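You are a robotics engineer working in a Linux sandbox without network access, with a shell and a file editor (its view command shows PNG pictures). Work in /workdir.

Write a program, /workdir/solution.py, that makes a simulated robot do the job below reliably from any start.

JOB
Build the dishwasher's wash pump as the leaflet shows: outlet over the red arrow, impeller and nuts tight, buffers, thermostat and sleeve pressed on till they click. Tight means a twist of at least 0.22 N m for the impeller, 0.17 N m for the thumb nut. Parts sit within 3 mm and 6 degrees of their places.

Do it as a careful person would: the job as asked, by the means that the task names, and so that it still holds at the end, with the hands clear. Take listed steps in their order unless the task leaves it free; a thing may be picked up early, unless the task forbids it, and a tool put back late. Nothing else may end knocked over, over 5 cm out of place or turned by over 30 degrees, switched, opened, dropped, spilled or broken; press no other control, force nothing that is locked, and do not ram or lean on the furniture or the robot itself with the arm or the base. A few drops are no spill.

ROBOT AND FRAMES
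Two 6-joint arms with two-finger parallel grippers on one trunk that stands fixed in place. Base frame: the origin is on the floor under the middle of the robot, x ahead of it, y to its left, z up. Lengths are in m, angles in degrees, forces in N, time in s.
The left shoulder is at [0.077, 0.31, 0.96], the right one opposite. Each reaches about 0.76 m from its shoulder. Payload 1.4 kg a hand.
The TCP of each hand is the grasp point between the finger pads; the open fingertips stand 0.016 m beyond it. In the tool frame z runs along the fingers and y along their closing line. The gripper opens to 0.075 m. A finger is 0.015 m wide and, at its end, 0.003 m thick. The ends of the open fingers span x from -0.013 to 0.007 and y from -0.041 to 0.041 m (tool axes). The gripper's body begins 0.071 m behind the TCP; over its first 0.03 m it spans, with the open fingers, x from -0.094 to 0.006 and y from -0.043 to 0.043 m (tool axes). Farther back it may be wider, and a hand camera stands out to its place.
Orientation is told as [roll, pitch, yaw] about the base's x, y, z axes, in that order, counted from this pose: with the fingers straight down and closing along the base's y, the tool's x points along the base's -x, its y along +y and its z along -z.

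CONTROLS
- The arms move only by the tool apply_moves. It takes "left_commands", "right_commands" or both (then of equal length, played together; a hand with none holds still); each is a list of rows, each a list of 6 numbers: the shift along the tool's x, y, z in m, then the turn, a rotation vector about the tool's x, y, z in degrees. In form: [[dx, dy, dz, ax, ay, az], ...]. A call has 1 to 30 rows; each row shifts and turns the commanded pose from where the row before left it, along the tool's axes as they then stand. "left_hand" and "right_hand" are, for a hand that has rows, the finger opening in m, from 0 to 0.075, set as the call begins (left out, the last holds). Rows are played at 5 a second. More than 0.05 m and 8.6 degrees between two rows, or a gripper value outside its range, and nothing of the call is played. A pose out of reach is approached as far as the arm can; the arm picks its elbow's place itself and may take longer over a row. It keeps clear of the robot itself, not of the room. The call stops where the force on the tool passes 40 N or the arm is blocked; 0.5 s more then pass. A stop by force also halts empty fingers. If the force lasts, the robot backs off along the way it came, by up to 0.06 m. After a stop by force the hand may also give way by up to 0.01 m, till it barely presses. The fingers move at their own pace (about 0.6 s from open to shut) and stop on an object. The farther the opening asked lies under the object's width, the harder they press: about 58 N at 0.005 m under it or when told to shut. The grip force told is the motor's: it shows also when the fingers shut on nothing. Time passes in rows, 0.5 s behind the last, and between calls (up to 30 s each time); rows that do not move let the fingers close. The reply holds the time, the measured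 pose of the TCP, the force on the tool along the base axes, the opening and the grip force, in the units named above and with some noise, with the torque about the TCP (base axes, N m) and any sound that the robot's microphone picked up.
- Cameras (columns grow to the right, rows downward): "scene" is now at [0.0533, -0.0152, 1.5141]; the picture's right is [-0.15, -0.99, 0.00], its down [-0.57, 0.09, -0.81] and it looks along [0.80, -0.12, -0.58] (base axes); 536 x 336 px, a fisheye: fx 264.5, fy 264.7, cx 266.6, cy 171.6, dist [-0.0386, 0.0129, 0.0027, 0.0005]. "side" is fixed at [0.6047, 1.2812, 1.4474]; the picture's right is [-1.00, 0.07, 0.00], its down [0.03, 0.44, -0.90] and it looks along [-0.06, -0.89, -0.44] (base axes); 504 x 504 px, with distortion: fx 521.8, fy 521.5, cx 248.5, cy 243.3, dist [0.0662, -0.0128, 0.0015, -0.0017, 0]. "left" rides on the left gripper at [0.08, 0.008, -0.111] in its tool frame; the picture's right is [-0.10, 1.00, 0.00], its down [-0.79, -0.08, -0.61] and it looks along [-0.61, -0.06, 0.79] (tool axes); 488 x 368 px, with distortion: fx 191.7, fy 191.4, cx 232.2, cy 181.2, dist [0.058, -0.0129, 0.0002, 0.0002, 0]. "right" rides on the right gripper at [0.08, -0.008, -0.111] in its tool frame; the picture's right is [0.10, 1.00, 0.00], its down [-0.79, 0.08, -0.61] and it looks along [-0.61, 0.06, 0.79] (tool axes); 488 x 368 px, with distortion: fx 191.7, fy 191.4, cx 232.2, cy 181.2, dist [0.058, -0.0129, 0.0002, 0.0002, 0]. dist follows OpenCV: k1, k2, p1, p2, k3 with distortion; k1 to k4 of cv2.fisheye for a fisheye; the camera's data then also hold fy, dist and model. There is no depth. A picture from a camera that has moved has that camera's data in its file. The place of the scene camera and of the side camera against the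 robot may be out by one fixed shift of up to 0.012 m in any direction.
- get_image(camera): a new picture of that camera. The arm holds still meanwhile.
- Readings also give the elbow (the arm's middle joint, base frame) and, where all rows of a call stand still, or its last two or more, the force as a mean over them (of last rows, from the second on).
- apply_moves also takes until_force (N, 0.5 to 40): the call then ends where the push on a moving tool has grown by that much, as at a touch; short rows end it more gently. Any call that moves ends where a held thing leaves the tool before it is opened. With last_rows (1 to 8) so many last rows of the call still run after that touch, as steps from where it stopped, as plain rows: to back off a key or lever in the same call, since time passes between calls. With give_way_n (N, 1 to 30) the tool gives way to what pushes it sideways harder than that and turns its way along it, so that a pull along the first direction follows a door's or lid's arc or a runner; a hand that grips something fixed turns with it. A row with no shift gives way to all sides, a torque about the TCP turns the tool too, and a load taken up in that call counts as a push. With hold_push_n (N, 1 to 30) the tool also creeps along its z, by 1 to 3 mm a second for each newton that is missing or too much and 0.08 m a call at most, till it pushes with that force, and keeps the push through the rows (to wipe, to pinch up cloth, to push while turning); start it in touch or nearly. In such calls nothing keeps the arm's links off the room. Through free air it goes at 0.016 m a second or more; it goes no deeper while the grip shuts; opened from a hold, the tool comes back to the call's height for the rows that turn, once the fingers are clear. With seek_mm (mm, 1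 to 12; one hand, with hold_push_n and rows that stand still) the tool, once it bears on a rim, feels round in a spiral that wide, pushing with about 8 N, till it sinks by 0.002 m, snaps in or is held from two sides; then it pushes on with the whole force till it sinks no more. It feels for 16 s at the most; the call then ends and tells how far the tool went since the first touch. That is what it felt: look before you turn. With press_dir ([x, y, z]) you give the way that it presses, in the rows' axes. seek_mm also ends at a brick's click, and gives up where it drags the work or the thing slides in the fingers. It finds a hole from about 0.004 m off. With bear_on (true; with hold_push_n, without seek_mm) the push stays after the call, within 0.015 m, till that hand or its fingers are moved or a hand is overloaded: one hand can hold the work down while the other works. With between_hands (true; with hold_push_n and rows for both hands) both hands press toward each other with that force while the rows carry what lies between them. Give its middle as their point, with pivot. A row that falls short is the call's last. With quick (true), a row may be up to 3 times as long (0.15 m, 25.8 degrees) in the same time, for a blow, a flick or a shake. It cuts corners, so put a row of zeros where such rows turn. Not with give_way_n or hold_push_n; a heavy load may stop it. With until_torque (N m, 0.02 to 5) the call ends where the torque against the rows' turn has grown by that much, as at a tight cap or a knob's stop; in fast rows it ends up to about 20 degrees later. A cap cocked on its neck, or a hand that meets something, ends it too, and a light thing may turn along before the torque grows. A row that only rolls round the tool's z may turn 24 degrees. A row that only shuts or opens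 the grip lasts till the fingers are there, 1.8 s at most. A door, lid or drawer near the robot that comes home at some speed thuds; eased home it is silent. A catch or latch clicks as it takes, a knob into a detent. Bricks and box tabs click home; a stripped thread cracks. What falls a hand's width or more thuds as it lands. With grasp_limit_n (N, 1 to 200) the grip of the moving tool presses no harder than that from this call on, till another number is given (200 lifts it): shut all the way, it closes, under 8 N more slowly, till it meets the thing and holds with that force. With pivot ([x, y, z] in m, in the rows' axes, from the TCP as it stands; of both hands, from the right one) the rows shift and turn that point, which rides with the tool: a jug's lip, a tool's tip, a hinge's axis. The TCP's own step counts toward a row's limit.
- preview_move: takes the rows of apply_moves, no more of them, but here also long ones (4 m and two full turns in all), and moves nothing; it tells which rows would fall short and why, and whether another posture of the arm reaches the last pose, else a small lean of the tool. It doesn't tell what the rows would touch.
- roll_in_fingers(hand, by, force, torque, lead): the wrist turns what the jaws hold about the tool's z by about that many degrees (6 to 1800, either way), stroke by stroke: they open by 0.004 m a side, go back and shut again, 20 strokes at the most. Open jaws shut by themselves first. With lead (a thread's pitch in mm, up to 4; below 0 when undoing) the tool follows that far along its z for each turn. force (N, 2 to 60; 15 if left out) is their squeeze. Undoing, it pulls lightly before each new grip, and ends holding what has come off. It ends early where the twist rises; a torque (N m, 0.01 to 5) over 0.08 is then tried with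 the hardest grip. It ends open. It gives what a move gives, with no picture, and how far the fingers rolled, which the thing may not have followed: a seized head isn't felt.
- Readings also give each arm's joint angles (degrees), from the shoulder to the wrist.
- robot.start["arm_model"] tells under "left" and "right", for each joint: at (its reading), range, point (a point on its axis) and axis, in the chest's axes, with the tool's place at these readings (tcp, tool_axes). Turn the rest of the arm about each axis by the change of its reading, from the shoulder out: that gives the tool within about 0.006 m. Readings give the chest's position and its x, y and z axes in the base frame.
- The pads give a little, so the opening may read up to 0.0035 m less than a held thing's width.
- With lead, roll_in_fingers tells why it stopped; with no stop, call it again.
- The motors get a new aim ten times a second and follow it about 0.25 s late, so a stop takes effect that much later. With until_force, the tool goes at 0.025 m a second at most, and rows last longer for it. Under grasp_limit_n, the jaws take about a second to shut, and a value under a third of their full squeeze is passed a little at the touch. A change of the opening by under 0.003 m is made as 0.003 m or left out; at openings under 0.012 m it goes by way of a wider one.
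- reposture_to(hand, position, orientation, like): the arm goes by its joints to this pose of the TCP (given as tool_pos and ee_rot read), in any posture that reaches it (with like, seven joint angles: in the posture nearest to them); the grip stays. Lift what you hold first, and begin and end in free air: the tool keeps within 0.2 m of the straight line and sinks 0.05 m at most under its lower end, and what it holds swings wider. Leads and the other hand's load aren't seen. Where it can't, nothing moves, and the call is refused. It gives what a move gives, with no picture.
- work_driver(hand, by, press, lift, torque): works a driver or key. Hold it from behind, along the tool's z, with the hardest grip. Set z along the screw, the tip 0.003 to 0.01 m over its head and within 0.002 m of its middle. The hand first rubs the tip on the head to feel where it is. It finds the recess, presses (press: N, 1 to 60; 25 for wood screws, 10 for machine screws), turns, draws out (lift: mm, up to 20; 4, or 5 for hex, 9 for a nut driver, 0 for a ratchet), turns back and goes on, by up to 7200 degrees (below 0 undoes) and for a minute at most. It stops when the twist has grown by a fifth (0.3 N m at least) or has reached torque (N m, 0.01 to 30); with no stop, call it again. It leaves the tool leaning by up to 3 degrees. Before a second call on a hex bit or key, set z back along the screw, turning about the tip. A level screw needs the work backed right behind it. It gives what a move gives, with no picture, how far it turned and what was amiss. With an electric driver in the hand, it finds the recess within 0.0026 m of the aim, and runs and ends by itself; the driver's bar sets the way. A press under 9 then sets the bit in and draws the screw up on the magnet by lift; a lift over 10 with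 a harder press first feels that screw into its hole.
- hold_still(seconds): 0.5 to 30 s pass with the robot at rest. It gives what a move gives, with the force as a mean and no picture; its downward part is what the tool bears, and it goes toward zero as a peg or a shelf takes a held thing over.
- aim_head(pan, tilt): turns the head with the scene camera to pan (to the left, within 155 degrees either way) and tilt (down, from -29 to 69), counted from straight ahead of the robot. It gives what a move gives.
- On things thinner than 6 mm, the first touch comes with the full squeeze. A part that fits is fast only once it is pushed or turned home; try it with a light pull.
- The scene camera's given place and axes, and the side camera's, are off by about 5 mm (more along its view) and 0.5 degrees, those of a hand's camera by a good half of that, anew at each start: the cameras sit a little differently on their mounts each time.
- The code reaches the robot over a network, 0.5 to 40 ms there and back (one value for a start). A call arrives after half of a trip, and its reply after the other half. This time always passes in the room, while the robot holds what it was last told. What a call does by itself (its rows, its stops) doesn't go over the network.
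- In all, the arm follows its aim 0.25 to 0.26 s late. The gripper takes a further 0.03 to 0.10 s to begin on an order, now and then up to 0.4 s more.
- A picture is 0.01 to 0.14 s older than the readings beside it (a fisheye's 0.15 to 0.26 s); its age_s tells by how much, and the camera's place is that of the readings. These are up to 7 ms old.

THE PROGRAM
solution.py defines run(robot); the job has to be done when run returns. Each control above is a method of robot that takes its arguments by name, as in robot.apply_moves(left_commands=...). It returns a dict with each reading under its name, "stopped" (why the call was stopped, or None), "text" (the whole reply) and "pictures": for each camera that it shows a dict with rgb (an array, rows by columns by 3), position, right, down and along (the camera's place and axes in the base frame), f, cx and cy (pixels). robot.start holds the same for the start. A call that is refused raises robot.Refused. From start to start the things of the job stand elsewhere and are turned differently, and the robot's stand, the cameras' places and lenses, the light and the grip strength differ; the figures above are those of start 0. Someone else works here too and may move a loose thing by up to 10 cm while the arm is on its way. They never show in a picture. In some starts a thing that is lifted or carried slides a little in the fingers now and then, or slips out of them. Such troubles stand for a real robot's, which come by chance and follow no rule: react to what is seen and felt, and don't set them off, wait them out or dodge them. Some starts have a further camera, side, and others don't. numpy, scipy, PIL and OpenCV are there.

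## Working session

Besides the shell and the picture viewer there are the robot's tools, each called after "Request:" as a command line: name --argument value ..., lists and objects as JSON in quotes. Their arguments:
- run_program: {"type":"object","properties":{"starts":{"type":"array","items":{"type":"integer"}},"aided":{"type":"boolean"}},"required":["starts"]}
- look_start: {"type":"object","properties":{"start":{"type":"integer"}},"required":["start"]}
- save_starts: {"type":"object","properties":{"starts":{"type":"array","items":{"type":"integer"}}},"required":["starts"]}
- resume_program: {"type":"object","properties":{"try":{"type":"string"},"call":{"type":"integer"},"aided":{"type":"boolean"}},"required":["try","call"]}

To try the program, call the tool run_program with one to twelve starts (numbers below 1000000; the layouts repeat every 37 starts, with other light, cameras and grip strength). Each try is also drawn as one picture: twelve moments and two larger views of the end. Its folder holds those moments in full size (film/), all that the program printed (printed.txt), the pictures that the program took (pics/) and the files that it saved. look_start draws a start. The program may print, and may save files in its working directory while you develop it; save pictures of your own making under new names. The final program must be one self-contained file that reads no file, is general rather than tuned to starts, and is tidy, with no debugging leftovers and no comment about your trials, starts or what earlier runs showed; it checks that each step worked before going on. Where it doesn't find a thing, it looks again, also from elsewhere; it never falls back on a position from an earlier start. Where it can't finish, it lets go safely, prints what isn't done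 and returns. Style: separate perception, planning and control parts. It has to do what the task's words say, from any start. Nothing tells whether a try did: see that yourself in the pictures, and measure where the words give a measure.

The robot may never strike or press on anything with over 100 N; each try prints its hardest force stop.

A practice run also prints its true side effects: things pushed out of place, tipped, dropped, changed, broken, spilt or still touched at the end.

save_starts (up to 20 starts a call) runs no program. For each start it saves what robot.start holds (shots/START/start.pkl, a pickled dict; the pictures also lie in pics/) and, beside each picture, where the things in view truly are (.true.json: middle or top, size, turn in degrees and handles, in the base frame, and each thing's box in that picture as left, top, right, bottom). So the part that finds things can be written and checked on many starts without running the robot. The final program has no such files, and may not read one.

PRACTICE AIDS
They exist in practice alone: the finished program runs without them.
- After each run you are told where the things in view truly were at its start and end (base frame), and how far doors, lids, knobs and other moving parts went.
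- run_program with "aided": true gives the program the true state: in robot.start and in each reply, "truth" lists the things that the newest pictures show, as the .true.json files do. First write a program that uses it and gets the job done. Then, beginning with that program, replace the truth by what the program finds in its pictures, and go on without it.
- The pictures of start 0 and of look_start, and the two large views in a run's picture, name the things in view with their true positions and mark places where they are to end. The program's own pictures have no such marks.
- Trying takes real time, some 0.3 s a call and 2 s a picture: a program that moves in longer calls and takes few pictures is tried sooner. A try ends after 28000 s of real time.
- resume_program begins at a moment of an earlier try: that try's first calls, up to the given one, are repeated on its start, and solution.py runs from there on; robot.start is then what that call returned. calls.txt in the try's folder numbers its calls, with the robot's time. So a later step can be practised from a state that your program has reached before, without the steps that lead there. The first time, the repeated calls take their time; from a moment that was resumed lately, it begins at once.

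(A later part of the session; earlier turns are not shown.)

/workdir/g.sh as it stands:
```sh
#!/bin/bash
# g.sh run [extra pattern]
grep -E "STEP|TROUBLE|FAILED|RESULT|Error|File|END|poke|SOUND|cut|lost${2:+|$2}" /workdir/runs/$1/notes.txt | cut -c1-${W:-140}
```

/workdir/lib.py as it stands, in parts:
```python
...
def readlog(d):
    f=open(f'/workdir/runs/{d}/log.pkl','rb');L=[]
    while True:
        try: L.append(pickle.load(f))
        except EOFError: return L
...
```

```bash
cd /workdir && for s in 131 140 137; do echo == $s; W=150 ./g.sh 028_start$s | grep -v SOUND | cut -c1-130; done
```

```text
== 131
  14   34.7 lost buffer 0.20
  82  119.9 STEP 0 buffer 240.65 31.80
 132  171.2 RESULT buffer merit 0.59 [ 0.37 -0.08  0.34] [ 0.12  0.23 -0.  ] z 8.64 
 132  171.2 STEP 1 buffer 340.91 40.60
 140  192.7 TROUBLE the buffer is not where it seemed to be
 156  226.4 TROUBLE the buffer is not where it seemed to be
 173  265.9 TROUBLE the buffer is not where it seemed to be
 264  410.9 lost nut 0.23
 270  415.3 lost nut 0.23
 294  437.0 RESULT buffer merit 0.52 [ 0.26 -0.38  1.25] [4.38 4.52 0.13] z 9.55 
 294  437.0 STEP 2 capacitor 734.24 89.36
 349  503.0 RESULT capacitor merit 0.49 [0.06 0.45 1.02] [0.95 1.99 0.02] z 9.32 
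 349  503.0 STEP 3 slinger 835.27 96.07
 402  555.6 RESULT slinger merit 0.67 [-0.2  -0.08  0.27] [ 0.42  0.71 -0.  ] z 52.27 
 402  555.6 STEP 4 seal plate 947.57 101.74
 449  601.5 RESULT seal plate merit 0.68 [-0.67  0.15  0.87] [ 0.01 -0.03  0.24] z 62.87 
 449  601.5 STEP 5 seal seat 1033.46 107.53
 451  608.9 lost seal seat 0.04
 515  676.0 RESULT seal seat merit 0.65 [ 0.11 -0.24  0.97] [-0.16  0.03  0.  ] z 67.47 
 515  676.0 STEP 6 spring seal 1189.82 116.38
 563  720.4 RESULT spring seal merit 0.70 [-0.44  0.07  1.29] [-0.82  0.03  0.  ] z 79.79 
 563  720.4 STEP 7 impeller 1290.19 123.65
 630  818.0 RESULT impeller merit 0.63 [-0.12  0.06  0.76] [0.09 0.09 0.  ] z 93.26 
 630  818.0 STEP 8 gasket 1546.36 132.13
 644  837.1 cut stopped in row 5 (left hand): the held thing left the tool; the commanded pose is now the measured one []
 646  838.6 TROUBLE stopped in row 5 (left hand): the held thing left the tool; the commanded pose is now the measured one
 661  860.2 lost gasket 0.18
 703  901.7 RESULT gasket merit 0.79 [-0.26  0.26  4.46] [ 1.97  4.27 -0.1 ] z 71.69 
 703  901.7 poke gasket right lean 26.89
 727  930.5 RESULT gasket merit 0.62 [-0.81 -0.44  2.36] [-1.06 -0.66 -0.  ] z 69.59 
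 727  930.5 STEP 9 heater tube 1731.71 151.38
 775  981.4 RESULT heater tube merit 0.70 [ 0.21 -0.56  0.37] [-0.19  0.52 -0.  ] z 67.61 
 775  981.4 STEP 10 guide ring 1824.23 158.10
 820 1023.2 RESULT guide ring merit 0.60 [-0.39 -0.48 -1.19] [ 0.23 -2.48 -0.02] z 88.53 
 820 1023.2 STEP 11 housing 1904.61 165.62
 822 1026.5 lost housing 0.13
 871 1086.8 RESULT housing merit 0.47 [-0.06  0.5   1.31] [ 0.22 -0.66 -0.12] z 71.82 
 871 1086.8 STEP 12 nut 2059.20 183.93
1003 1307.4 RESULT nut merit 0.50 [-0.26  0.92  1.44] [-0.   -1.58 -0.  ] z 119.44 
1003 1307.4 STEP 13 nut 3001.42 193.67
1098 1472.1 RESULT nut merit 0.68 [-0.37  0.47  2.06] [ 1.76  0.42 -0.01] z 120.06 
1098 1472.1 STEP 14 nut 3770.51 205.46
1110 1490.5 cut stopped in row 3 (right hand): the held thing left the tool; the commanded pose is now the measured one []
1111 1491.2 TROUBLE stopped in row 3 (right hand): the held thing left the tool; the commanded pose is now the measured one
1214 1657.1 RESULT nut merit 0.60 [0.47 0.13 1.38] [-0.37 -2.08 -0.01] z 119.38 
1231 1681.7 cut stopped in row 4 (left hand): the held thing left the tool; the commanded pose is now the measured one []
1233 1683.6 TROUBLE stopped in row 4 (left hand): the held thing left the tool; the commanded pose is now the measured one
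1256 1716.6 TROUBLE the fingers did not close on the nut
1297 1768.3 RESULT nut merit 0.62 [-0.23  1.21  1.29] [ 1.16 -0.46  0.  ] z 119.29 
1324 1801.1 RESULT nut merit 0.65 [0.09 0.21 1.43] [-0.75  1.46  0.  ] z 119.43 
1344 1828.5 RESULT nut merit 0.55 [-0.09 -0.15  1.75] [ 1.02 -0.57 -0.  ] z 119.75 
1369 1863.0 RESULT nut merit 0.55 [-0.16  0.22  1.64] [ 1.02 -1.24 -0.01] z 119.64 
1369 1863.0 STEP 15 thermostat 5444.07 243.40
1369 1863.0 TROUBLE no hand can bring the thermostat to its place
1441 1944.9 RESULT thermostat merit 0.68 [ 0.25 -1.09 -0.75] [-0.74  5.15  0.11] z 123.44 
1441 1944.9 poke thermostat left lean 12.82
1467 1972.8 RESULT thermostat merit 0.49 [-0.54  0.03 -1.3 ] [ 0.96  1.51 -0.01] z 122.87 
1467 1972.8 STEP 16 sleeve 5636.71 260.49
1521 2028.7 RESULT sleeve merit 0.66 [-0.31  0.05  1.78] [ 1.49 -0.56 -0.03] z 120.50 
1521 2028.7 poke sleeve left lean 15.42
1551 2064.9 RESULT sleeve merit 0.74 [ 0.26 -0.36  0.34] [-0.02  1.19  0.  ] z 119.05 
1551 2064.9 STEP 17 clamp ring 5959.54 269.79
1601 2114.5 RESULT clamp ring merit 0.61 [-0.51 -0.24  0.98] [-0.99  0.93 -0.01] z 124.09 
1602 2120.2 END 6090.25 275.43
== 140
  40   64.4 lost buffer 0.11
  83  113.4 STEP 0 buffer 235.46 28.92
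 146  203.1 RESULT buffer merit 0.62 [1.33 0.46 1.53] [ 1.19  6.45 -0.15] z 9.83 
 146  203.1 STEP 1 buffer 387.63 42.87
 164  235.8 lost nut 0.24
 170  240.1 lost nut 0.20
 195  263.9 RESULT buffer merit 0.47 [ 0.41 -0.69  0.57] [1.14 0.84 0.01] z 8.87 
 195  263.9 STEP 2 capacitor 511.78 53.15
 237  310.1 RESULT capacitor merit 0.52 [-0.37 -0.38  1.16] [ 0.6  -0.56 -0.  ] z 9.46 
 237  310.1 STEP 3 slinger 590.70 58.34
 286  361.3 RESULT slinger merit 0.59 [-0.02 -0.2  -0.19] [ 0.35  0.65 -0.  ] z 51.81 
 286  361.3 STEP 4 seal plate 701.89 63.84
 337  409.7 RESULT seal plate merit 0.69 [ 0.86 -0.35  0.6 ] [ 0.07 -0.17  0.1 ] z 62.60 
 337  409.7 STEP 5 seal seat 792.33 70.23
 380  453.7 RESULT seal seat merit 0.60 [-0.81 -0.23  0.92] [4.05 2.62 0.03] z 67.42 
 380  453.7 STEP 6 spring seal 892.69 75.67
 432  506.6 RESULT spring seal merit 0.76 [-0.32  0.22  0.61] [-2.05 -2.56  0.02] z 79.11 
 432  506.6 STEP 7 impeller 1031.50 82.78
 492  594.2 RESULT impeller merit 0.58 [ 0.01 -0.15  0.6 ] [ 0.04 -0.38 -0.  ] z 93.10 
 492  594.2 STEP 8 gasket 1271.64 91.33
 529  629.4 RESULT gasket merit 0.71 [0.66 0.39 6.33] [ 4.62 -3.57  0.05] z 73.52 
 529  629.4 poke gasket left lean 13.25
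 556  658.2 RESULT gasket merit 0.56 [0.21 1.19 5.47] [4.82 1.48 0.05] z 72.67 
 556  658.2 poke gasket right lean 23.32
 585  693.3 RESULT gasket merit 0.72 [-0.09  0.27  2.63] [-1.79 -0.98  0.02] z 69.84 
 585  693.3 poke gasket left lean 16.10
 614  729.2 RESULT gasket merit 0.63 [0.55 0.31 1.38] [ 0.27  4.15 -0.08] z 68.58 
 614  729.2 poke gasket right lean 19.30
 648  769.4 RESULT gasket merit 0.63 [-1.02 -0.76  0.71] [ 3.   -2.35  0.02] z 67.92 
 648  769.4 poke gasket left lean 12.61
 675  803.2 RESULT gasket merit 0.59 [0.29 0.92 0.33] [ 1.18  1.1  -0.01] z 67.56 
 675  803.2 STEP 9 heater tube 1712.74 117.26
 721  845.7 RESULT heater tube merit 0.63 [-0.3  -0.72  0.13] [-0.   -0.15 -0.  ] z 67.36 
 721  845.7 STEP 10 guide ring 1787.05 123.58
 767  887.7 RESULT guide ring merit 0.63 [ 0.57 -0.27 -1.16] [-1.2   0.19  0.02] z 88.68 
 767  887.7 STEP 11 housing 1865.13 130.58
 814  940.1 RESULT housing merit 0.45 [0.34 0.56 1.07] [ 0.28 -0.29 -0.18] z 71.58 
 814  940.1 STEP 12 nut 1999.08 136.70
 938 1130.0 RESULT nut merit 0.59 [ 0.35 -0.31  0.44] [ 1.31 -0.05  0.  ] z 118.44 
 938 1130.0 STEP 13 nut 2762.64 152.50
1056 1309.5 RESULT nut merit 0.62 [-0.19  0.21  1.23] [ 1.65 -0.22 -0.01] z 119.22 
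1056 1309.5 STEP 14 nut 3634.14 165.50
1106 1376.0 TROUBLE the nut is not to be found
1122 1407.9 TROUBLE the nut is not where it seemed to be
1260 1630.3 RESULT nut merit 0.64 [0.41 0.33 0.7 ] [ 0.52 -0.4  -0.  ] z 118.71 
1283 1655.4 RESULT nut merit 0.64 [-0.    0.84  1.31] [ 2.05 -0.17 -0.01] z 119.31 
1303 1679.5 RESULT nut merit 0.61 [-0.08  0.34  0.6 ] [ 1.59 -1.19  0.01] z 118.60 
1303 1679.5 STEP 15 thermostat 4902.67 205.89
1345 1732.4 RESULT thermostat merit 0.53 [-0.37  0.2   1.75] [ 1.11  0.56 -0.  ] z 125.20 
1368 1764.3 RESULT thermostat merit 0.62 [-2.13  0.61 -0.02] [ 0.32  0.63 -0.  ] z 123.43 
1368 1764.3 STEP 16 sleeve 5097.63 213.82
1414 1809.4 RESULT sleeve merit 0.58 [-0.   -0.34  2.07] [-0.57  0.36  0.  ] z 120.39 
1414 1809.4 poke sleeve left lean 15.29
1445 1844.5 cut stopped in row 3 (left hand): the held thing left the tool; the commanded pose is now the measured one []
1446 1845.2 TROUBLE stopped in row 3 (left hand): the held thing left the tool; the commanded pose is now the measured one
1451 1853.2 poke sleeve left lean 14.50
1473 1880.0 cut stopped in row 4 (left hand): the arm was blocked (hand on something outside); the commanded pose is now the measu
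1474 1880.7 TROUBLE stopped in row 4 (left hand): the arm was blocked (hand on something outside); the commanded pose is now the m
1479 1888.7 poke sleeve left lean 14.58
1499 1913.6 cut stopped in row 4 (left hand): the arm was blocked (hand on something outside); the commanded pose is now the measu
1500 1914.4 TROUBLE stopped in row 4 (left hand): the arm was blocked (hand on something outside); the commanded pose is now the m
1505 1922.4 poke sleeve left lean 14.59
1530 1952.1 cut stopped in row 4 (left hand): the arm was blocked (hand on something outside); the commanded pose is now the measu
1531 1952.8 TROUBLE stopped in row 4 (left hand): the arm was blocked (hand on something outside); the commanded pose is now the m
1536 1960.8 poke sleeve left lean 14.58
1563 1991.9 RESULT sleeve merit 0.69 [ 0.84 -0.58 -0.37] [0.02 0.44 0.  ] z 117.90 
1563 1991.9 STEP 17 clamp ring 5919.79 229.99
1603 2032.2 RESULT clamp ring merit 0.66 [-0.04  0.26  1.2 ] [-0.95  0.67 -0.01] z 123.38 
1604 2038.1 END 6107.17 236.03
== 137
  14   34.8 lost buffer 0.17
  61   94.2 STEP 0 buffer 203.69 32.19
 134  195.7 RESULT buffer merit 0.73 [ 0.59 -0.22  0.68] [ 4.73  4.46 -0.14] z 8.98 
 134  195.7 STEP 1 buffer 363.81 47.10
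 171  252.0 lost nut 0.25
 314  401.9 TROUBLE the buffer does not go on
 332  433.9 lost buffer 0.07
 386  520.0 TROUBLE the buffer is not to be found
 400  550.4 TROUBLE the buffer is not where it seemed to be
 417  591.3 TROUBLE no hand can bring the buffer to its place
 620  894.0 RESULT buffer merit 0.58 [-0.4  -1.26  0.02] [2.16 0.27 0.01] z 8.32 
 620  894.0 STEP 2 capacitor 1492.95 142.78
 660  934.1 RESULT capacitor merit 0.54 [-0.12  0.28  1.32] [-0.16 -0.26  0.  ] z 9.62 
 660  934.1 STEP 3 slinger 1554.27 149.05
 706  990.5 RESULT slinger merit 0.61 [-0.1  -0.25  0.48] [ 0.52 -0.07  0.  ] z 52.48 
 706  990.5 STEP 4 seal plate 1645.40 155.41
 750 1039.4 RESULT seal plate merit 0.69 [-0.48 -0.04  0.65] [ 0.28 -0.09  0.07] z 62.65 
 750 1039.4 STEP 5 seal seat 1730.72 162.32
 793 1079.0 RESULT seal seat merit 0.62 [ 0.2  -0.19  0.89] [-0.82  0.93 -0.  ] z 67.39 
 793 1079.0 STEP 6 spring seal 1798.19 168.58
 847 1130.5 RESULT spring seal merit 0.66 [-0.13  0.06  0.77] [-1.5  -1.77  0.01] z 79.27 
 847 1130.5 STEP 7 impeller 1913.33 176.32
 917 1227.8 RESULT impeller merit 0.64 [ 0.27 -0.07  0.64] [ 0.09 -0.16 -0.  ] z 93.14 
 917 1227.8 STEP 8 gasket 2196.65 188.14
 950 1260.3 RESULT gasket merit 0.65 [ 0.12 -0.09  5.93] [-0.02  0.07 -0.  ] z 73.04 
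 950 1260.3 poke gasket right lean 15.10
 975 1290.4 RESULT gasket merit 0.59 [-0.04 -0.02  6.04] [-0.31  0.25  0.  ] z 73.15 
 975 1290.4 poke gasket left lean 15.11
1000 1323.3 RESULT gasket merit 0.62 [-0.43  0.79  2.68] [1.83 0.68 0.  ] z 69.81 
1000 1323.3 poke gasket right lean 15.72
1028 1358.4 RESULT gasket merit 0.62 [-0.99 -0.58  0.68] [ 0.21 -1.95 -0.01] z 67.80 
1028 1358.4 STEP 9 heater tube 2436.91 210.61
1076 1407.6 RESULT heater tube merit 0.68 [-0.88  0.74  0.44] [-0.29  0.56 -0.  ] z 67.57 
1076 1407.6 STEP 10 guide ring 2518.03 217.16
1121 1449.0 RESULT guide ring merit 0.58 [-0.55 -0.12 -0.43] [ 0.47 -0.48 -0.  ] z 89.19 
1121 1449.0 STEP 11 housing 2604.22 225.20
1167 1502.3 RESULT housing merit 0.54 [-0.07 -0.73  1.5 ] [-0.43 -0.31 -0.01] z 72.00 
1167 1502.3 STEP 12 nut 2737.87 231.29
1291 1680.1 RESULT nut merit 0.65 [ 0.47  0.06 -0.07] [-1.63  2.74 -0.03] z 117.93 
1291 1680.1 STEP 13 nut 3496.82 244.60
1395 1844.8 RESULT nut merit 0.68 [-0.1  -1.    1.66] [3.59 2.1  0.04] z 119.66 
1395 1844.8 STEP 14 nut 4387.65 253.85
1486 1984.3 RESULT nut merit 0.65 [-1.13 -0.14  1.15] [-2.07 -5.15 -0.13] z 119.15 
1510 2013.3 RESULT nut merit 0.64 [3.14 2.87 9.41] [3.36 0.56 0.05] z 127.41 
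1529 2038.9 TROUBLE the nut does not get over its place
1564 2087.0 RESULT nut merit 0.66 [-0.12 -1.2   1.16] [ 2.96  2.08 -0.05] z 119.16 
1590 2122.9 RESULT nut merit 0.61 [-0.14  0.04  1.75] [ 2.31 -0.87  0.02] z 119.75 
1590 2122.9 STEP 15 thermostat 6128.72 288.04
1618 2160.3 FAILED 15 time is up
  File "solution.py", line 3204, in run
  File "solution.py", line 3086, in carry_out
  File "solution.py", line 3063, in attempt
  File "solution.py", line 3026, in drive_home
  File "solution.py", line 2646, in run_down
  File "solution.py", line 2578, in sink
  File "solution.py", line 2566, in steer
  File "solution.py", line 2236, in creep
  File "solution.py", line 2067, in glide
  File "solution.py", line 2050, in play
  File "solution.py", line 3159, in call
    if s.clock>2600 or time.time()-s.t>6200: raise RuntimeError('time is up')
RuntimeError: time is up
  File "solution.py", line 3204, in run
  File "solution.py", line 3086, in carry_out
  File "solution.py", line 3063, in attempt
  File "solution.py", line 3026, in drive_home
  File "solution.py", line 2646, in run_down
  File "solution.py", line 2578, in sink
  File "solution.py", line 2566, in steer
  File "solution.py", line 2236, in creep
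  File "solution.py", line 2067, in glide
  File "solution.py", line 2050, in play
  File "solution.py", line 3159, in call
    if s.clock>2600 or time.time()-s.t>6200: raise RuntimeError('time is up')
RuntimeError: time is up
  File "solution.py", line 3211, in run
    try: job.withdraw(job.seat_for((left or STEPS)[0]))
  File "solution.py", line 3113, in withdraw
  File "solution.py", line 2982, in recover
  File "solution.py", line 2092, in ease
  File "solution.py", line 2050, in play
  File "solution.py", line 3159, in call
    if s.clock>2600 or time.time()-s.t>6200: raise RuntimeError('time is up')
RuntimeError: time is up
1619 2161.3 END 6212.98 292.54
```

```bash
cd /workdir && awk '$1>=1414 && $1<=1563' runs/028_start140/notes.txt | grep -v creep | cut -c1-170; export OMP_NUM_THREADS=1 OPENBLAS_NUM_THREADS=1; python - <<'E'
from lib import *
L=readlog('028_start140')
for i in list(range(1428,1448))+list(range(1462,1476))+list(range(1546,1560)):
    n,kw,r=L[i]
    if n!='get_image': print(i,n[:5],{k:v for k,v in kw.items() if 'hand' in k},(r.get('stopped') or '')[:40],r.get('heard'),r.get('left_grip_width'),r.get('left_finger_force'),r.get('left_ft_force'),r.get('left_tool_pos'))
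E
```

```text
1414 1809.4 look right {sleeve:0.47}
1414 1809.4 RESULT sleeve merit 0.58 [-0.   -0.34  2.07] [-0.57  0.36  0.  ] z 120.39 
1414 1809.4 poke sleeve left lean 15.29
1417 1818.7 look left {sleeve:0.62}
1419 1819.9 refit sleeve 0.64 0.72 [ 0.62 -0.53 -1.12 -0.54 -0.12 -0.01]
1419 1819.9 look left {sleeve:0.72}
1422 1822.0 look left {sleeve:0.67}
1429 1828.4 at grip sleeve [ 3.07 -2.91  1.7 ] [-1.21 -0.68  1.88] [-0.2  0.5 -2.8]
1431 1830.1 at grip sleeve [ 1.83 -0.12  2.49] [-1.02 -0.8   1.45] [-4.2  2.9 -0.6]
1432 1831.3 feel 0 [ 1.77 -0.36 -0.18] [ 1.13 -0.6   1.55]
1433 1832.0 feel 1.50 [ 1.54 -0.23 -1.59] [-0.1  0.4  1.7]
1434 1832.8 feel 3 [ 1.59 -0.55 -3.09] [-3.   0.7  1.1]
1435 1834.1 press 3.00 [ 4.53 -2.34  8.99] [ 0.22  0.74 -1.25] [ 0.03 -0.11  0.1 ]
1436 1835.5 press 6.50 [ 0.33 -0.51 10.66] [ 0.04  0.7  -1.91] [-0.05 -0.23  0.04]
1437 1836.8 press 10.00 [ 1.97 -1.52 15.42] [-0.68  0.55 -2.6 ] [-0.04 -0.12  0.  ]
1438 1838.2 SOUND heard snap
1438 1838.2 press 13.50 [-2.28  1.07 17.3 ] [-0.57  1.35 -3.68] [ 0.18  0.09 -0.  ]
1440 1840.3 eased [ 0.8 -1.   0. ]
1441 1841.2 astray left [-0.04 -1.02 -2.55  2.91  0.08  0.07]
1444 1842.9 look left {sleeve:0.68}
1445 1844.5 cut stopped in row 3 (left hand): the held thing left the tool; the commanded pose is now the measured one []
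1446 1845.2 TROUBLE stopped in row 3 (left hand): the held thing left the tool; the commanded pose is now the measured one
1451 1853.2 poke sleeve left lean 14.50
1453 1858.8 look left {sleeve:0.66}
1455 1859.9 look left {sleeve:0.66}
1457 1861.0 look left {sleeve:0.67}
1462 1865.8 at grip sleeve [-0.14  0.91  0.88] [-0.24  0.13 -1.15] [ 5.  -2.7  1.3]
1463 1867.0 feel 0 [-0.13  1.52 -2.44] [ 2.27 -1.56 -0.08]
1464 1867.9 feel 1.50 [-0.62  1.39 -3.78] [-1.7  0.5 -0.3]
1465 1869.3 press 3.00 [-1.55  1.04  3.1 ] [ 0.24  0.51 -0.76] [0.06 0.18 0.08]
1466 1870.6 press 6.50 [ 0.79 -0.34 10.19] [-0.07  0.52 -1.94] [0.16 0.24 0.02]
1467 1871.9 press 10.00 [-1.77  1.43 13.01] [ 0.05  0.83 -2.68] [0.09 0.28 0.03]
1468 1873.3 press 13.50 [ 0.27  0.52 18.37] [ 0.27  1.39 -3.17] [0.16 0.26 0.14]
1469 1874.6 press 17.00 [ 0.61  0.63 22.54] [-0.55  1.48 -4.44] [0.17 0.25 0.07]
1470 1876.0 press 20.50 [-2.32  2.22 24.93] [-1.15  1.91 -5.77] [0.33 0.42 0.08]
1471 1877.3 press 24.00 [-1.28  1.5  28.12] [ -2.69   2.7  -11.11] [0.65 1.03 0.07]
1472 1878.6 press 25.00 [-0.44  1.3  31.35] [ -2.93   2.81 -12.09] [0.52 0.9  0.06]
1473 1880.0 cut stopped in row 4 (left hand): the arm was blocked (hand on something outside); the commanded pose is now the measured one []
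1474 1880.7 TROUBLE stopped in row 4 (left hand): the arm was blocked (hand on something outside); the commanded pose is now the measured one
1479 1888.7 poke sleeve left lean 14.58
1481 1894.4 look left {sleeve:0.66}
1483 1895.6 look left {sleeve:0.65}
1484 1895.6 look left {sleeve:0.65}
1489 1901.0 at grip sleeve [0.33 0.18 0.3 ] [ 0.42  0.18 -0.39] [ 4.7 -3.8  1. ]
1490 1902.0 feel 0 [ 0.33  0.28 -1.9 ] [ 2.81 -1.84  0.39]
1491 1902.7 feel 1.50 [-0.34  0.42 -3.22] [ 3.  -2.1  1.3]
1492 1904.1 press 3.00 [-2.81  1.25  5.97] [-0.25 -0.34 -1.43] [ 0.12  0.   -0.07]
1493 1905.4 press 6.50 [-1.79  0.24 10.42] [-0.45  0.13 -2.19] [ 0.05 -0.1  -0.1 ]
1494 1906.8 press 10.00 [ 1.59 -1.18 16.73] [-0.68  0.04 -2.9 ] [ 0.12 -0.09 -0.11]
1495 1908.1 press 13.50 [-0.96  0.21 17.77] [-0.95  0.14 -3.43] [ 0.21 -0.03 -0.1 ]
1496 1909.4 press 17.00 [-1.59  0.22 21.94] [-1.08  0.46 -4.31] [ 0.26  0.05 -0.09]
1497 1910.8 press 20.50 [-0.73  0.31 26.68] [-2.62  1.38 -6.32] [ 0.46  0.35 -0.15]
1498 1912.1 press 23.60 [-1.91  0.08 28.89] [ -3.21   1.88 -10.76] [ 0.71  0.68 -0.13]
1499 1913.6 cut stopped in row 4 (left hand): the arm was blocked (hand on something outside); the commanded pose is now the measured one []
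1500 1914.4 TROUBLE stopped in row 4 (left hand): the arm was blocked (hand on something outside); the commanded pose is now the measured one
1505 1922.4 poke sleeve left lean 14.59
1507 1928.1 look left {sleeve:0.68}
1509 1929.5 look left {sleeve:0.68}
1513 1932.2 look left {sleeve:0.71}
1520 1938.9 at grip sleeve [-0.44  0.35 -0.24] [-1.09 -0.73  1.36] [ 0.2  0.5 -2. ]
1521 1940.1 feel 0 [-0.67  0.29 -2.83] [ 0.19 -0.19 -0.93]
1522 1941.0 feel 1.50 [-2.75  2.57 -3.24] [-4.5  2.9 -0.2]
1523 1942.4 press 3.00 [-1.27  0.92  4.99] [-0.25  0.3  -0.83] [ 0.06  0.09 -0.04]
1524 1943.7 press 6.50 [ 2.38 -0.84 11.1 ] [-0.54  0.41 -1.83] [ 0.06  0.08 -0.05]
1525 1945.1 press 10.00 [-1.95  1.74 13.32] [-0.72  0.47 -2.44] [ 0.17  0.13 -0.1 ]
1526 1946.4 press 13.50 [-1.37  1.74 17.35] [-0.98  0.23 -2.64] [ 0.21  0.21 -0.12]
1527 1947.8 press 17.00 [ 0.27  0.96 21.99] [-1.09  0.54 -3.07] [ 0.18  0.2  -0.1 ]
1528 1949.1 press 20.50 [-1.25  1.4  25.09] [-2.57  1.25 -5.29] [ 0.36  0.61 -0.12]
1529 1950.4 press 24.00 [-2.75  2.5  27.42] [ -3.37   1.93 -10.53] [ 0.62  0.94 -0.11]
1530 1952.1 cut stopped in row 4 (left hand): the arm was blocked (hand on something outside); the commanded pose is now the measured one []
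1531 1952.8 TROUBLE stopped in row 4 (left hand): the arm was blocked (hand on something outside); the commanded pose is now the measured one
1536 1960.8 poke sleeve left lean 14.58
1538 1966.5 look left {sleeve:0.67}
1540 1967.7 look left {sleeve:0.65}
1544 1970.6 look left {sleeve:0.70}
1546 1973.3 at grip sleeve [-0.36  1.45 -0.25] [ 0.21 -0.07 -1.23] [-2.2  1.5  1.2]
1547 1974.5 feel 0 [-0.66  1.4  -1.66] [0.86 0.07 2.1 ]
1548 1975.2 feel 1.50 [-0.74  1.14 -2.88] [-1.6  1.1  3.5]
1549 1976.2 feel 3 [-0.87  1.22 -4.37] [-1.6  1.7  3.6]
1550 1977.5 press 3.00 [-0.46  0.69  6.23] [ 0.4   0.81 -0.21] [-0.09  0.04  0.14]
1551 1978.8 press 6.50 [-0.85  0.89  9.59] [-0.48  0.31 -1.  ] [0.06 0.1  0.  ]
1552 1980.2 press 10.00 [ 0.66 -0.44 14.12] [-0.19  0.92 -1.5 ] [0.11 0.08 0.09]
1553 1981.5 press 13.50 [-2.32  1.77 16.6 ] [-0.84  0.48 -2.22] [0.22 0.16 0.01]
1554 1982.9 press 17.00 [-2.04  1.45 21.46] [-0.84  1.26 -3.36] [0.21 0.13 0.04]
1555 1984.2 press 20.50 [-1.24  1.03 25.11] [-2.01  2.44 -5.21] [0.46 0.47 0.12]
1556 1985.5 press 24.00 [-1.86  1.31 27.99] [ -3.42   2.49 -10.16] [ 0.75  0.74 -0.01]
1559 1989.2 eased [ 0.5 -0.4  0.7]
1561 1990.1 look left {sleeve:0.67}
1563 1991.9 look left {sleeve:0.69}
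1563 1991.9 RESULT sleeve merit 0.69 [ 0.84 -0.58 -0.37] [0.02 0.44 0.  ] z 117.90 
1563 1991.9 STEP 17 clamp ring 5919.79 229.99
1563 1991.9 plan clamp ring right 13.36 sleeve lean 29.00
1428 apply {}  None 0.0456 0.1 [5.3, -2.8, -0.1] [0.4646, 0.0328, 0.8803]
1429 apply {}  None 0.0456 0.0 [-0.2, 0.5, -2.8] [0.4614, 0.0362, 0.8809]
1430 apply {}  None 0.0456 0.0 [-1.2, 0.7, -1.2] [0.4656, 0.0322, 0.886]
1431 apply {}  None 0.0456 0.1 [-4.2, 2.9, -0.6] [0.4626, 0.0335, 0.8795]
1432 apply {'left_hand': 0.0385}  None 0.0432 35.6 [1.0, -0.5, 1.9] [0.4629, 0.034, 0.8796]
1433 apply {}  None 0.0432 35.6 [-0.1, 0.4, 1.7] [0.4631, 0.0339, 0.8795]
1434 apply {}  None 0.0432 35.2 [-3.0, 0.7, 1.1] [0.463, 0.0342, 0.8795]
1435 apply {}  None 0.0432 35.7 [2.9, -1.9, 9.3] [0.4632, 0.0349, 0.8787]
1436 apply {}  None 0.0432 35.9 [-0.3, 0.9, 9.4] [0.4631, 0.0348, 0.878]
1437 apply {}  None 0.0432 35.1 [1.3, -1.9, 14.6] [0.4633, 0.0362, 0.8773]
1438 apply {}  snap 0.0432 35.2 [-2.1, 0.6, 16.8] [0.4634, 0.037, 0.8758]
1439 apply {}  None 0.0432 35.5 [-4.2, 2.9, 0.3] [0.4641, 0.0366, 0.8781]
1440 apply {}  None 0.0432 35.1 [0.8, -1.0, 0.0] [0.4643, 0.0367, 0.8785]
1441 apply {}  None 0.0432 35.3 [-2.5, 1.0, -7.9] [0.4646, 0.0365, 0.8795]
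1442 repos {'hand': 'left'}  None 0.0432 35.4 [1.8, -0.5, 0.2] [0.4645, 0.0359, 0.8792]
1443 apply {}  None 0.0432 35.3 [4.1, -3.4, -10.2] [0.4643, 0.0354, 0.8807]
1445 apply {} stopped in row 3 (left hand): the held t None 0.0374 0.0 [-0.2, 1.3, -1.0] [0.4644, 0.0352, 0.9012]
1446 repos {'hand': 'left'}  None 0.0374 0.0 [0.6, -0.3, 0.4] [0.4644, 0.0353, 0.9009]
1447 apply {}  None 0.0374 0.1 [-3.3, 1.8, -2.1] [0.464, 0.036, 0.9552]
1462 apply {}  None 0.0452 0.0 [5.0, -2.7, 1.3] [0.4656, 0.0347, 0.8806]
1463 apply {'left_hand': 0.0385}  None 0.0384 0.0 [2.4, -2.6, 0.6] [0.4658, 0.0341, 0.8816]
1464 apply {}  None 0.0384 0.7 [-1.7, 0.5, -0.3] [0.4662, 0.0342, 0.8814]
1465 apply {}  None 0.0384 0.0 [-0.9, 1.7, 3.7] [0.4663, 0.0348, 0.8801]
1466 apply {}  None 0.0381 0.1 [0.6, -0.1, 10.3] [0.466, 0.0348, 0.8789]
1467 apply {}  None 0.0381 0.0 [-1.7, 1.7, 13.0] [0.466, 0.0352, 0.878]
1468 apply {}  None 0.0381 0.1 [-0.2, 0.3, 16.8] [0.4651, 0.0341, 0.8775]
1469 apply {}  None 0.0381 0.0 [0.6, 0.0, 22.4] [0.4644, 0.0341, 0.8768]
1470 apply {}  None 0.0381 0.1 [-1.9, 1.9, 24.8] [0.4638, 0.0345, 0.8755]
1471 apply {}  None 0.0381 0.0 [-1.6, 1.7, 27.7] [0.4621, 0.0353, 0.8696]
1472 apply {}  None 0.0381 0.1 [-0.4, 0.0, 31.2] [0.462, 0.0353, 0.8692]
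1473 apply {} stopped in row 4 (left hand): the arm wa None 0.0381 0.0 [0.5, -0.4, 3.9] [0.4655, 0.0338, 0.8797]
1474 repos {'hand': 'left'}  None 0.0384 0.1 [-0.5, 0.7, 1.0] [0.466, 0.0342, 0.8803]
1475 apply {}  None 0.0384 0.0 [-7.1, 3.7, -3.7] [0.4659, 0.0348, 0.9407]
1546 apply {}  None 0.0452 0.0 [-2.2, 1.5, 1.2] [0.4646, 0.0325, 0.881]
1547 apply {'left_hand': 0.0385}  None 0.0384 0.2 [0.2, -1.3, 1.6] [0.465, 0.0326, 0.8799]
1548 apply {}  None 0.0384 0.1 [-1.6, 1.1, 3.5] [0.4651, 0.0329, 0.8796]
1549 apply {}  None 0.0384 0.1 [-1.6, 1.7, 3.6] [0.4652, 0.0328, 0.8796]
1550 apply {}  None 0.0384 0.5 [0.2, 0.7, 6.3] [0.4656, 0.0336, 0.8794]
1551 apply {}  None 0.0384 0.2 [-0.9, 1.4, 9.8] [0.4647, 0.0331, 0.8786]
1552 apply {}  None 0.0384 0.0 [0.1, -0.5, 14.2] [0.465, 0.0337, 0.8781]
1553 apply {}  None 0.0384 0.0 [-1.7, 1.2, 17.6] [0.4643, 0.0333, 0.8774]
1554 apply {}  None 0.0384 0.2 [-0.9, 0.6, 21.2] [0.4644, 0.034, 0.8768]
1555 apply {}  None 0.0384 0.2 [-1.1, 0.8, 25.7] [0.4631, 0.0352, 0.8744]
1556 apply {}  None 0.0384 0.2 [-2.5, 1.8, 28.0] [0.4617, 0.0352, 0.8695]
1557 apply {}  None 0.0384 0.0 [-0.5, 0.2, 31.6] [0.4621, 0.0357, 0.8692]
1558 apply {}  None 0.0384 0.1 [-0.9, 1.1, 5.1] [0.4649, 0.0332, 0.8796]
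1559 apply {}  None 0.0384 0.3 [0.5, -0.4, 0.7] [0.4648, 0.0328, 0.8805]
```

```bash
cd /workdir && grep -n "sleeve" src/b_models.py src/f_plan.py src/c_world.py src/e_find.py | cut -c1-200; grep -n "def touch" -A48 src/f_plan.py
```

```text
src/b_models.py:190:    'sleeve': Shape([Tube(15.7, 23, 0, 3.5, 'TBb'), Tube(15.7, 18.9, 3.5, 39.6, 'TtS')]),
src/b_models.py:212:    'sleeve': [Patch(15.8, 24, BLACK, .4)],
src/b_models.py:225:    'sleeve': {96: [Patch(18.9, 20, BLACK, .4)], 180: [Patch(19.3, 0, BLACK, .4)]},
src/b_models.py:227:DULL = {'slinger': .25, 'sleeve': .25, 'housing': .5}  # how well edges show inside a dark part's outline
src/f_plan.py:17:    'sleeve': Hold(5.5, 31, 20, 5, aside=16.2), 'thermostat': Hold(14, 19, 55),
src/f_plan.py:24:    'nut': Hold(24, 9.5, 40), 'sleeve': Hold(37.8, 20, 10, nip=6),
328:    def touch(self, thing, spots, opening, push):
329-        """The best way to set the fingertips on a thing, or None. Each spot is a point in the
330-        thing's frame, a heading of the hand in the room and a bonus."""
331-        there, plans = self.world.pose(thing), []
332-        obstacles = Obstacles(self.world, [thing] + [thing.parent] * (thing.parent is not self.world.motor))
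333-        for side, (spot, heading, bonus), lean in itertools.product(SIGN, spots, LEANS):
334-            tool = pose(transform(there, spot), hand_axes(heading, lean)) @ pose(-TOE)
335-            score = self.tool_score(side, tool, opening, obstacles, HOVER, push)
336-            if score is not None:
337-                plans.append(Plan(score + bonus - 2 * self.strain(side, tool), side, inverse(there) @ tool, None))
338-        return max(plans, key=lambda plan: plan.score, default=None)
339-
340-    def twist_range(self, side, thing, tool_at):
341-        """The angles between which a hand can turn a part on its seat, with a half turn at most."""
342-        obstacles, ends = Obstacles(self.world, [thing]), [0., 0.]
343-        for _, (k, step) in itertools.product(range(17), enumerate((-10 * DEG, 10 * DEG))):
344-            if ends[1] - ends[0] < 175 * DEG and self.tool_score(
345-                    side, tool_at(ends[k] + step, 0), opening_for(HOLDS[thing.name], 5), obstacles, 8) is not None:
346-                ends[k] += step
347-        return ends
348-
349-    def free_places(self, thing, towards):
350-        """Clear, level places on the bench for a part, those nearest to a point first."""
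351-        world = self.world
352-        grid = np.stack(np.meshgrid(np.arange(TABLE_FRONT, LEAFLET_FOOT, 10.),
353-                                    np.arange(-450, 451, 10.), 0), -1).reshape(-1, 3)
354-        grid = grid[grid[:, 0] > TABLE_FRONT + thing.shape.radius + 12]
355-        spots, radius = transform(world.pose(world.bench), grid), max(thing.shape.radius, thing.shape.height / 2)
356-        spots[:, 2] = world.support_height(spots)
357-        others = Obstacles(world, [thing] + world.trays).points[:, :2]
358-        room = cKDTree(others).query(spots[:, :2])[0] - radius
359-        free = (room > 12) & (world.motor_margin(spots) < -radius - 12) & (abs(world.tray_margin(spots)) > radius + 14)
360-        spots, cost = spots[free], (norm((spots - towards)[:, :2]) - 3 * np.minimum(room, 40))[free]
361-        while len(spots):
362-            best = spots[cost.argmin()]
363-            yield best
364-            apart = norm(spots - best) > 45
365-            spots, cost = spots[apart], cost[apart]
366-
367-    def detour(self, thing, seat):
368-        """A move to a free place from which the part can go on to its seat, or None."""
369-        world, there = self.world, self.world.pose(thing)
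370-        ways = resting_ways(thing.name)
371-        rests = ways[0][::3] if is_lying(there) else ways[-1][:1]
372-        for towards in ((330, 0, 0), (380, 260, 0), (380, -260, 0)):
373-            for spot in itertools.islice(self.free_places(thing, towards), 4):
374-                for rest in rests:
375-                    local = inverse(world.pose(world.bench)) @ pose(spot) @ rest
376-                    if is_lying(there):
```

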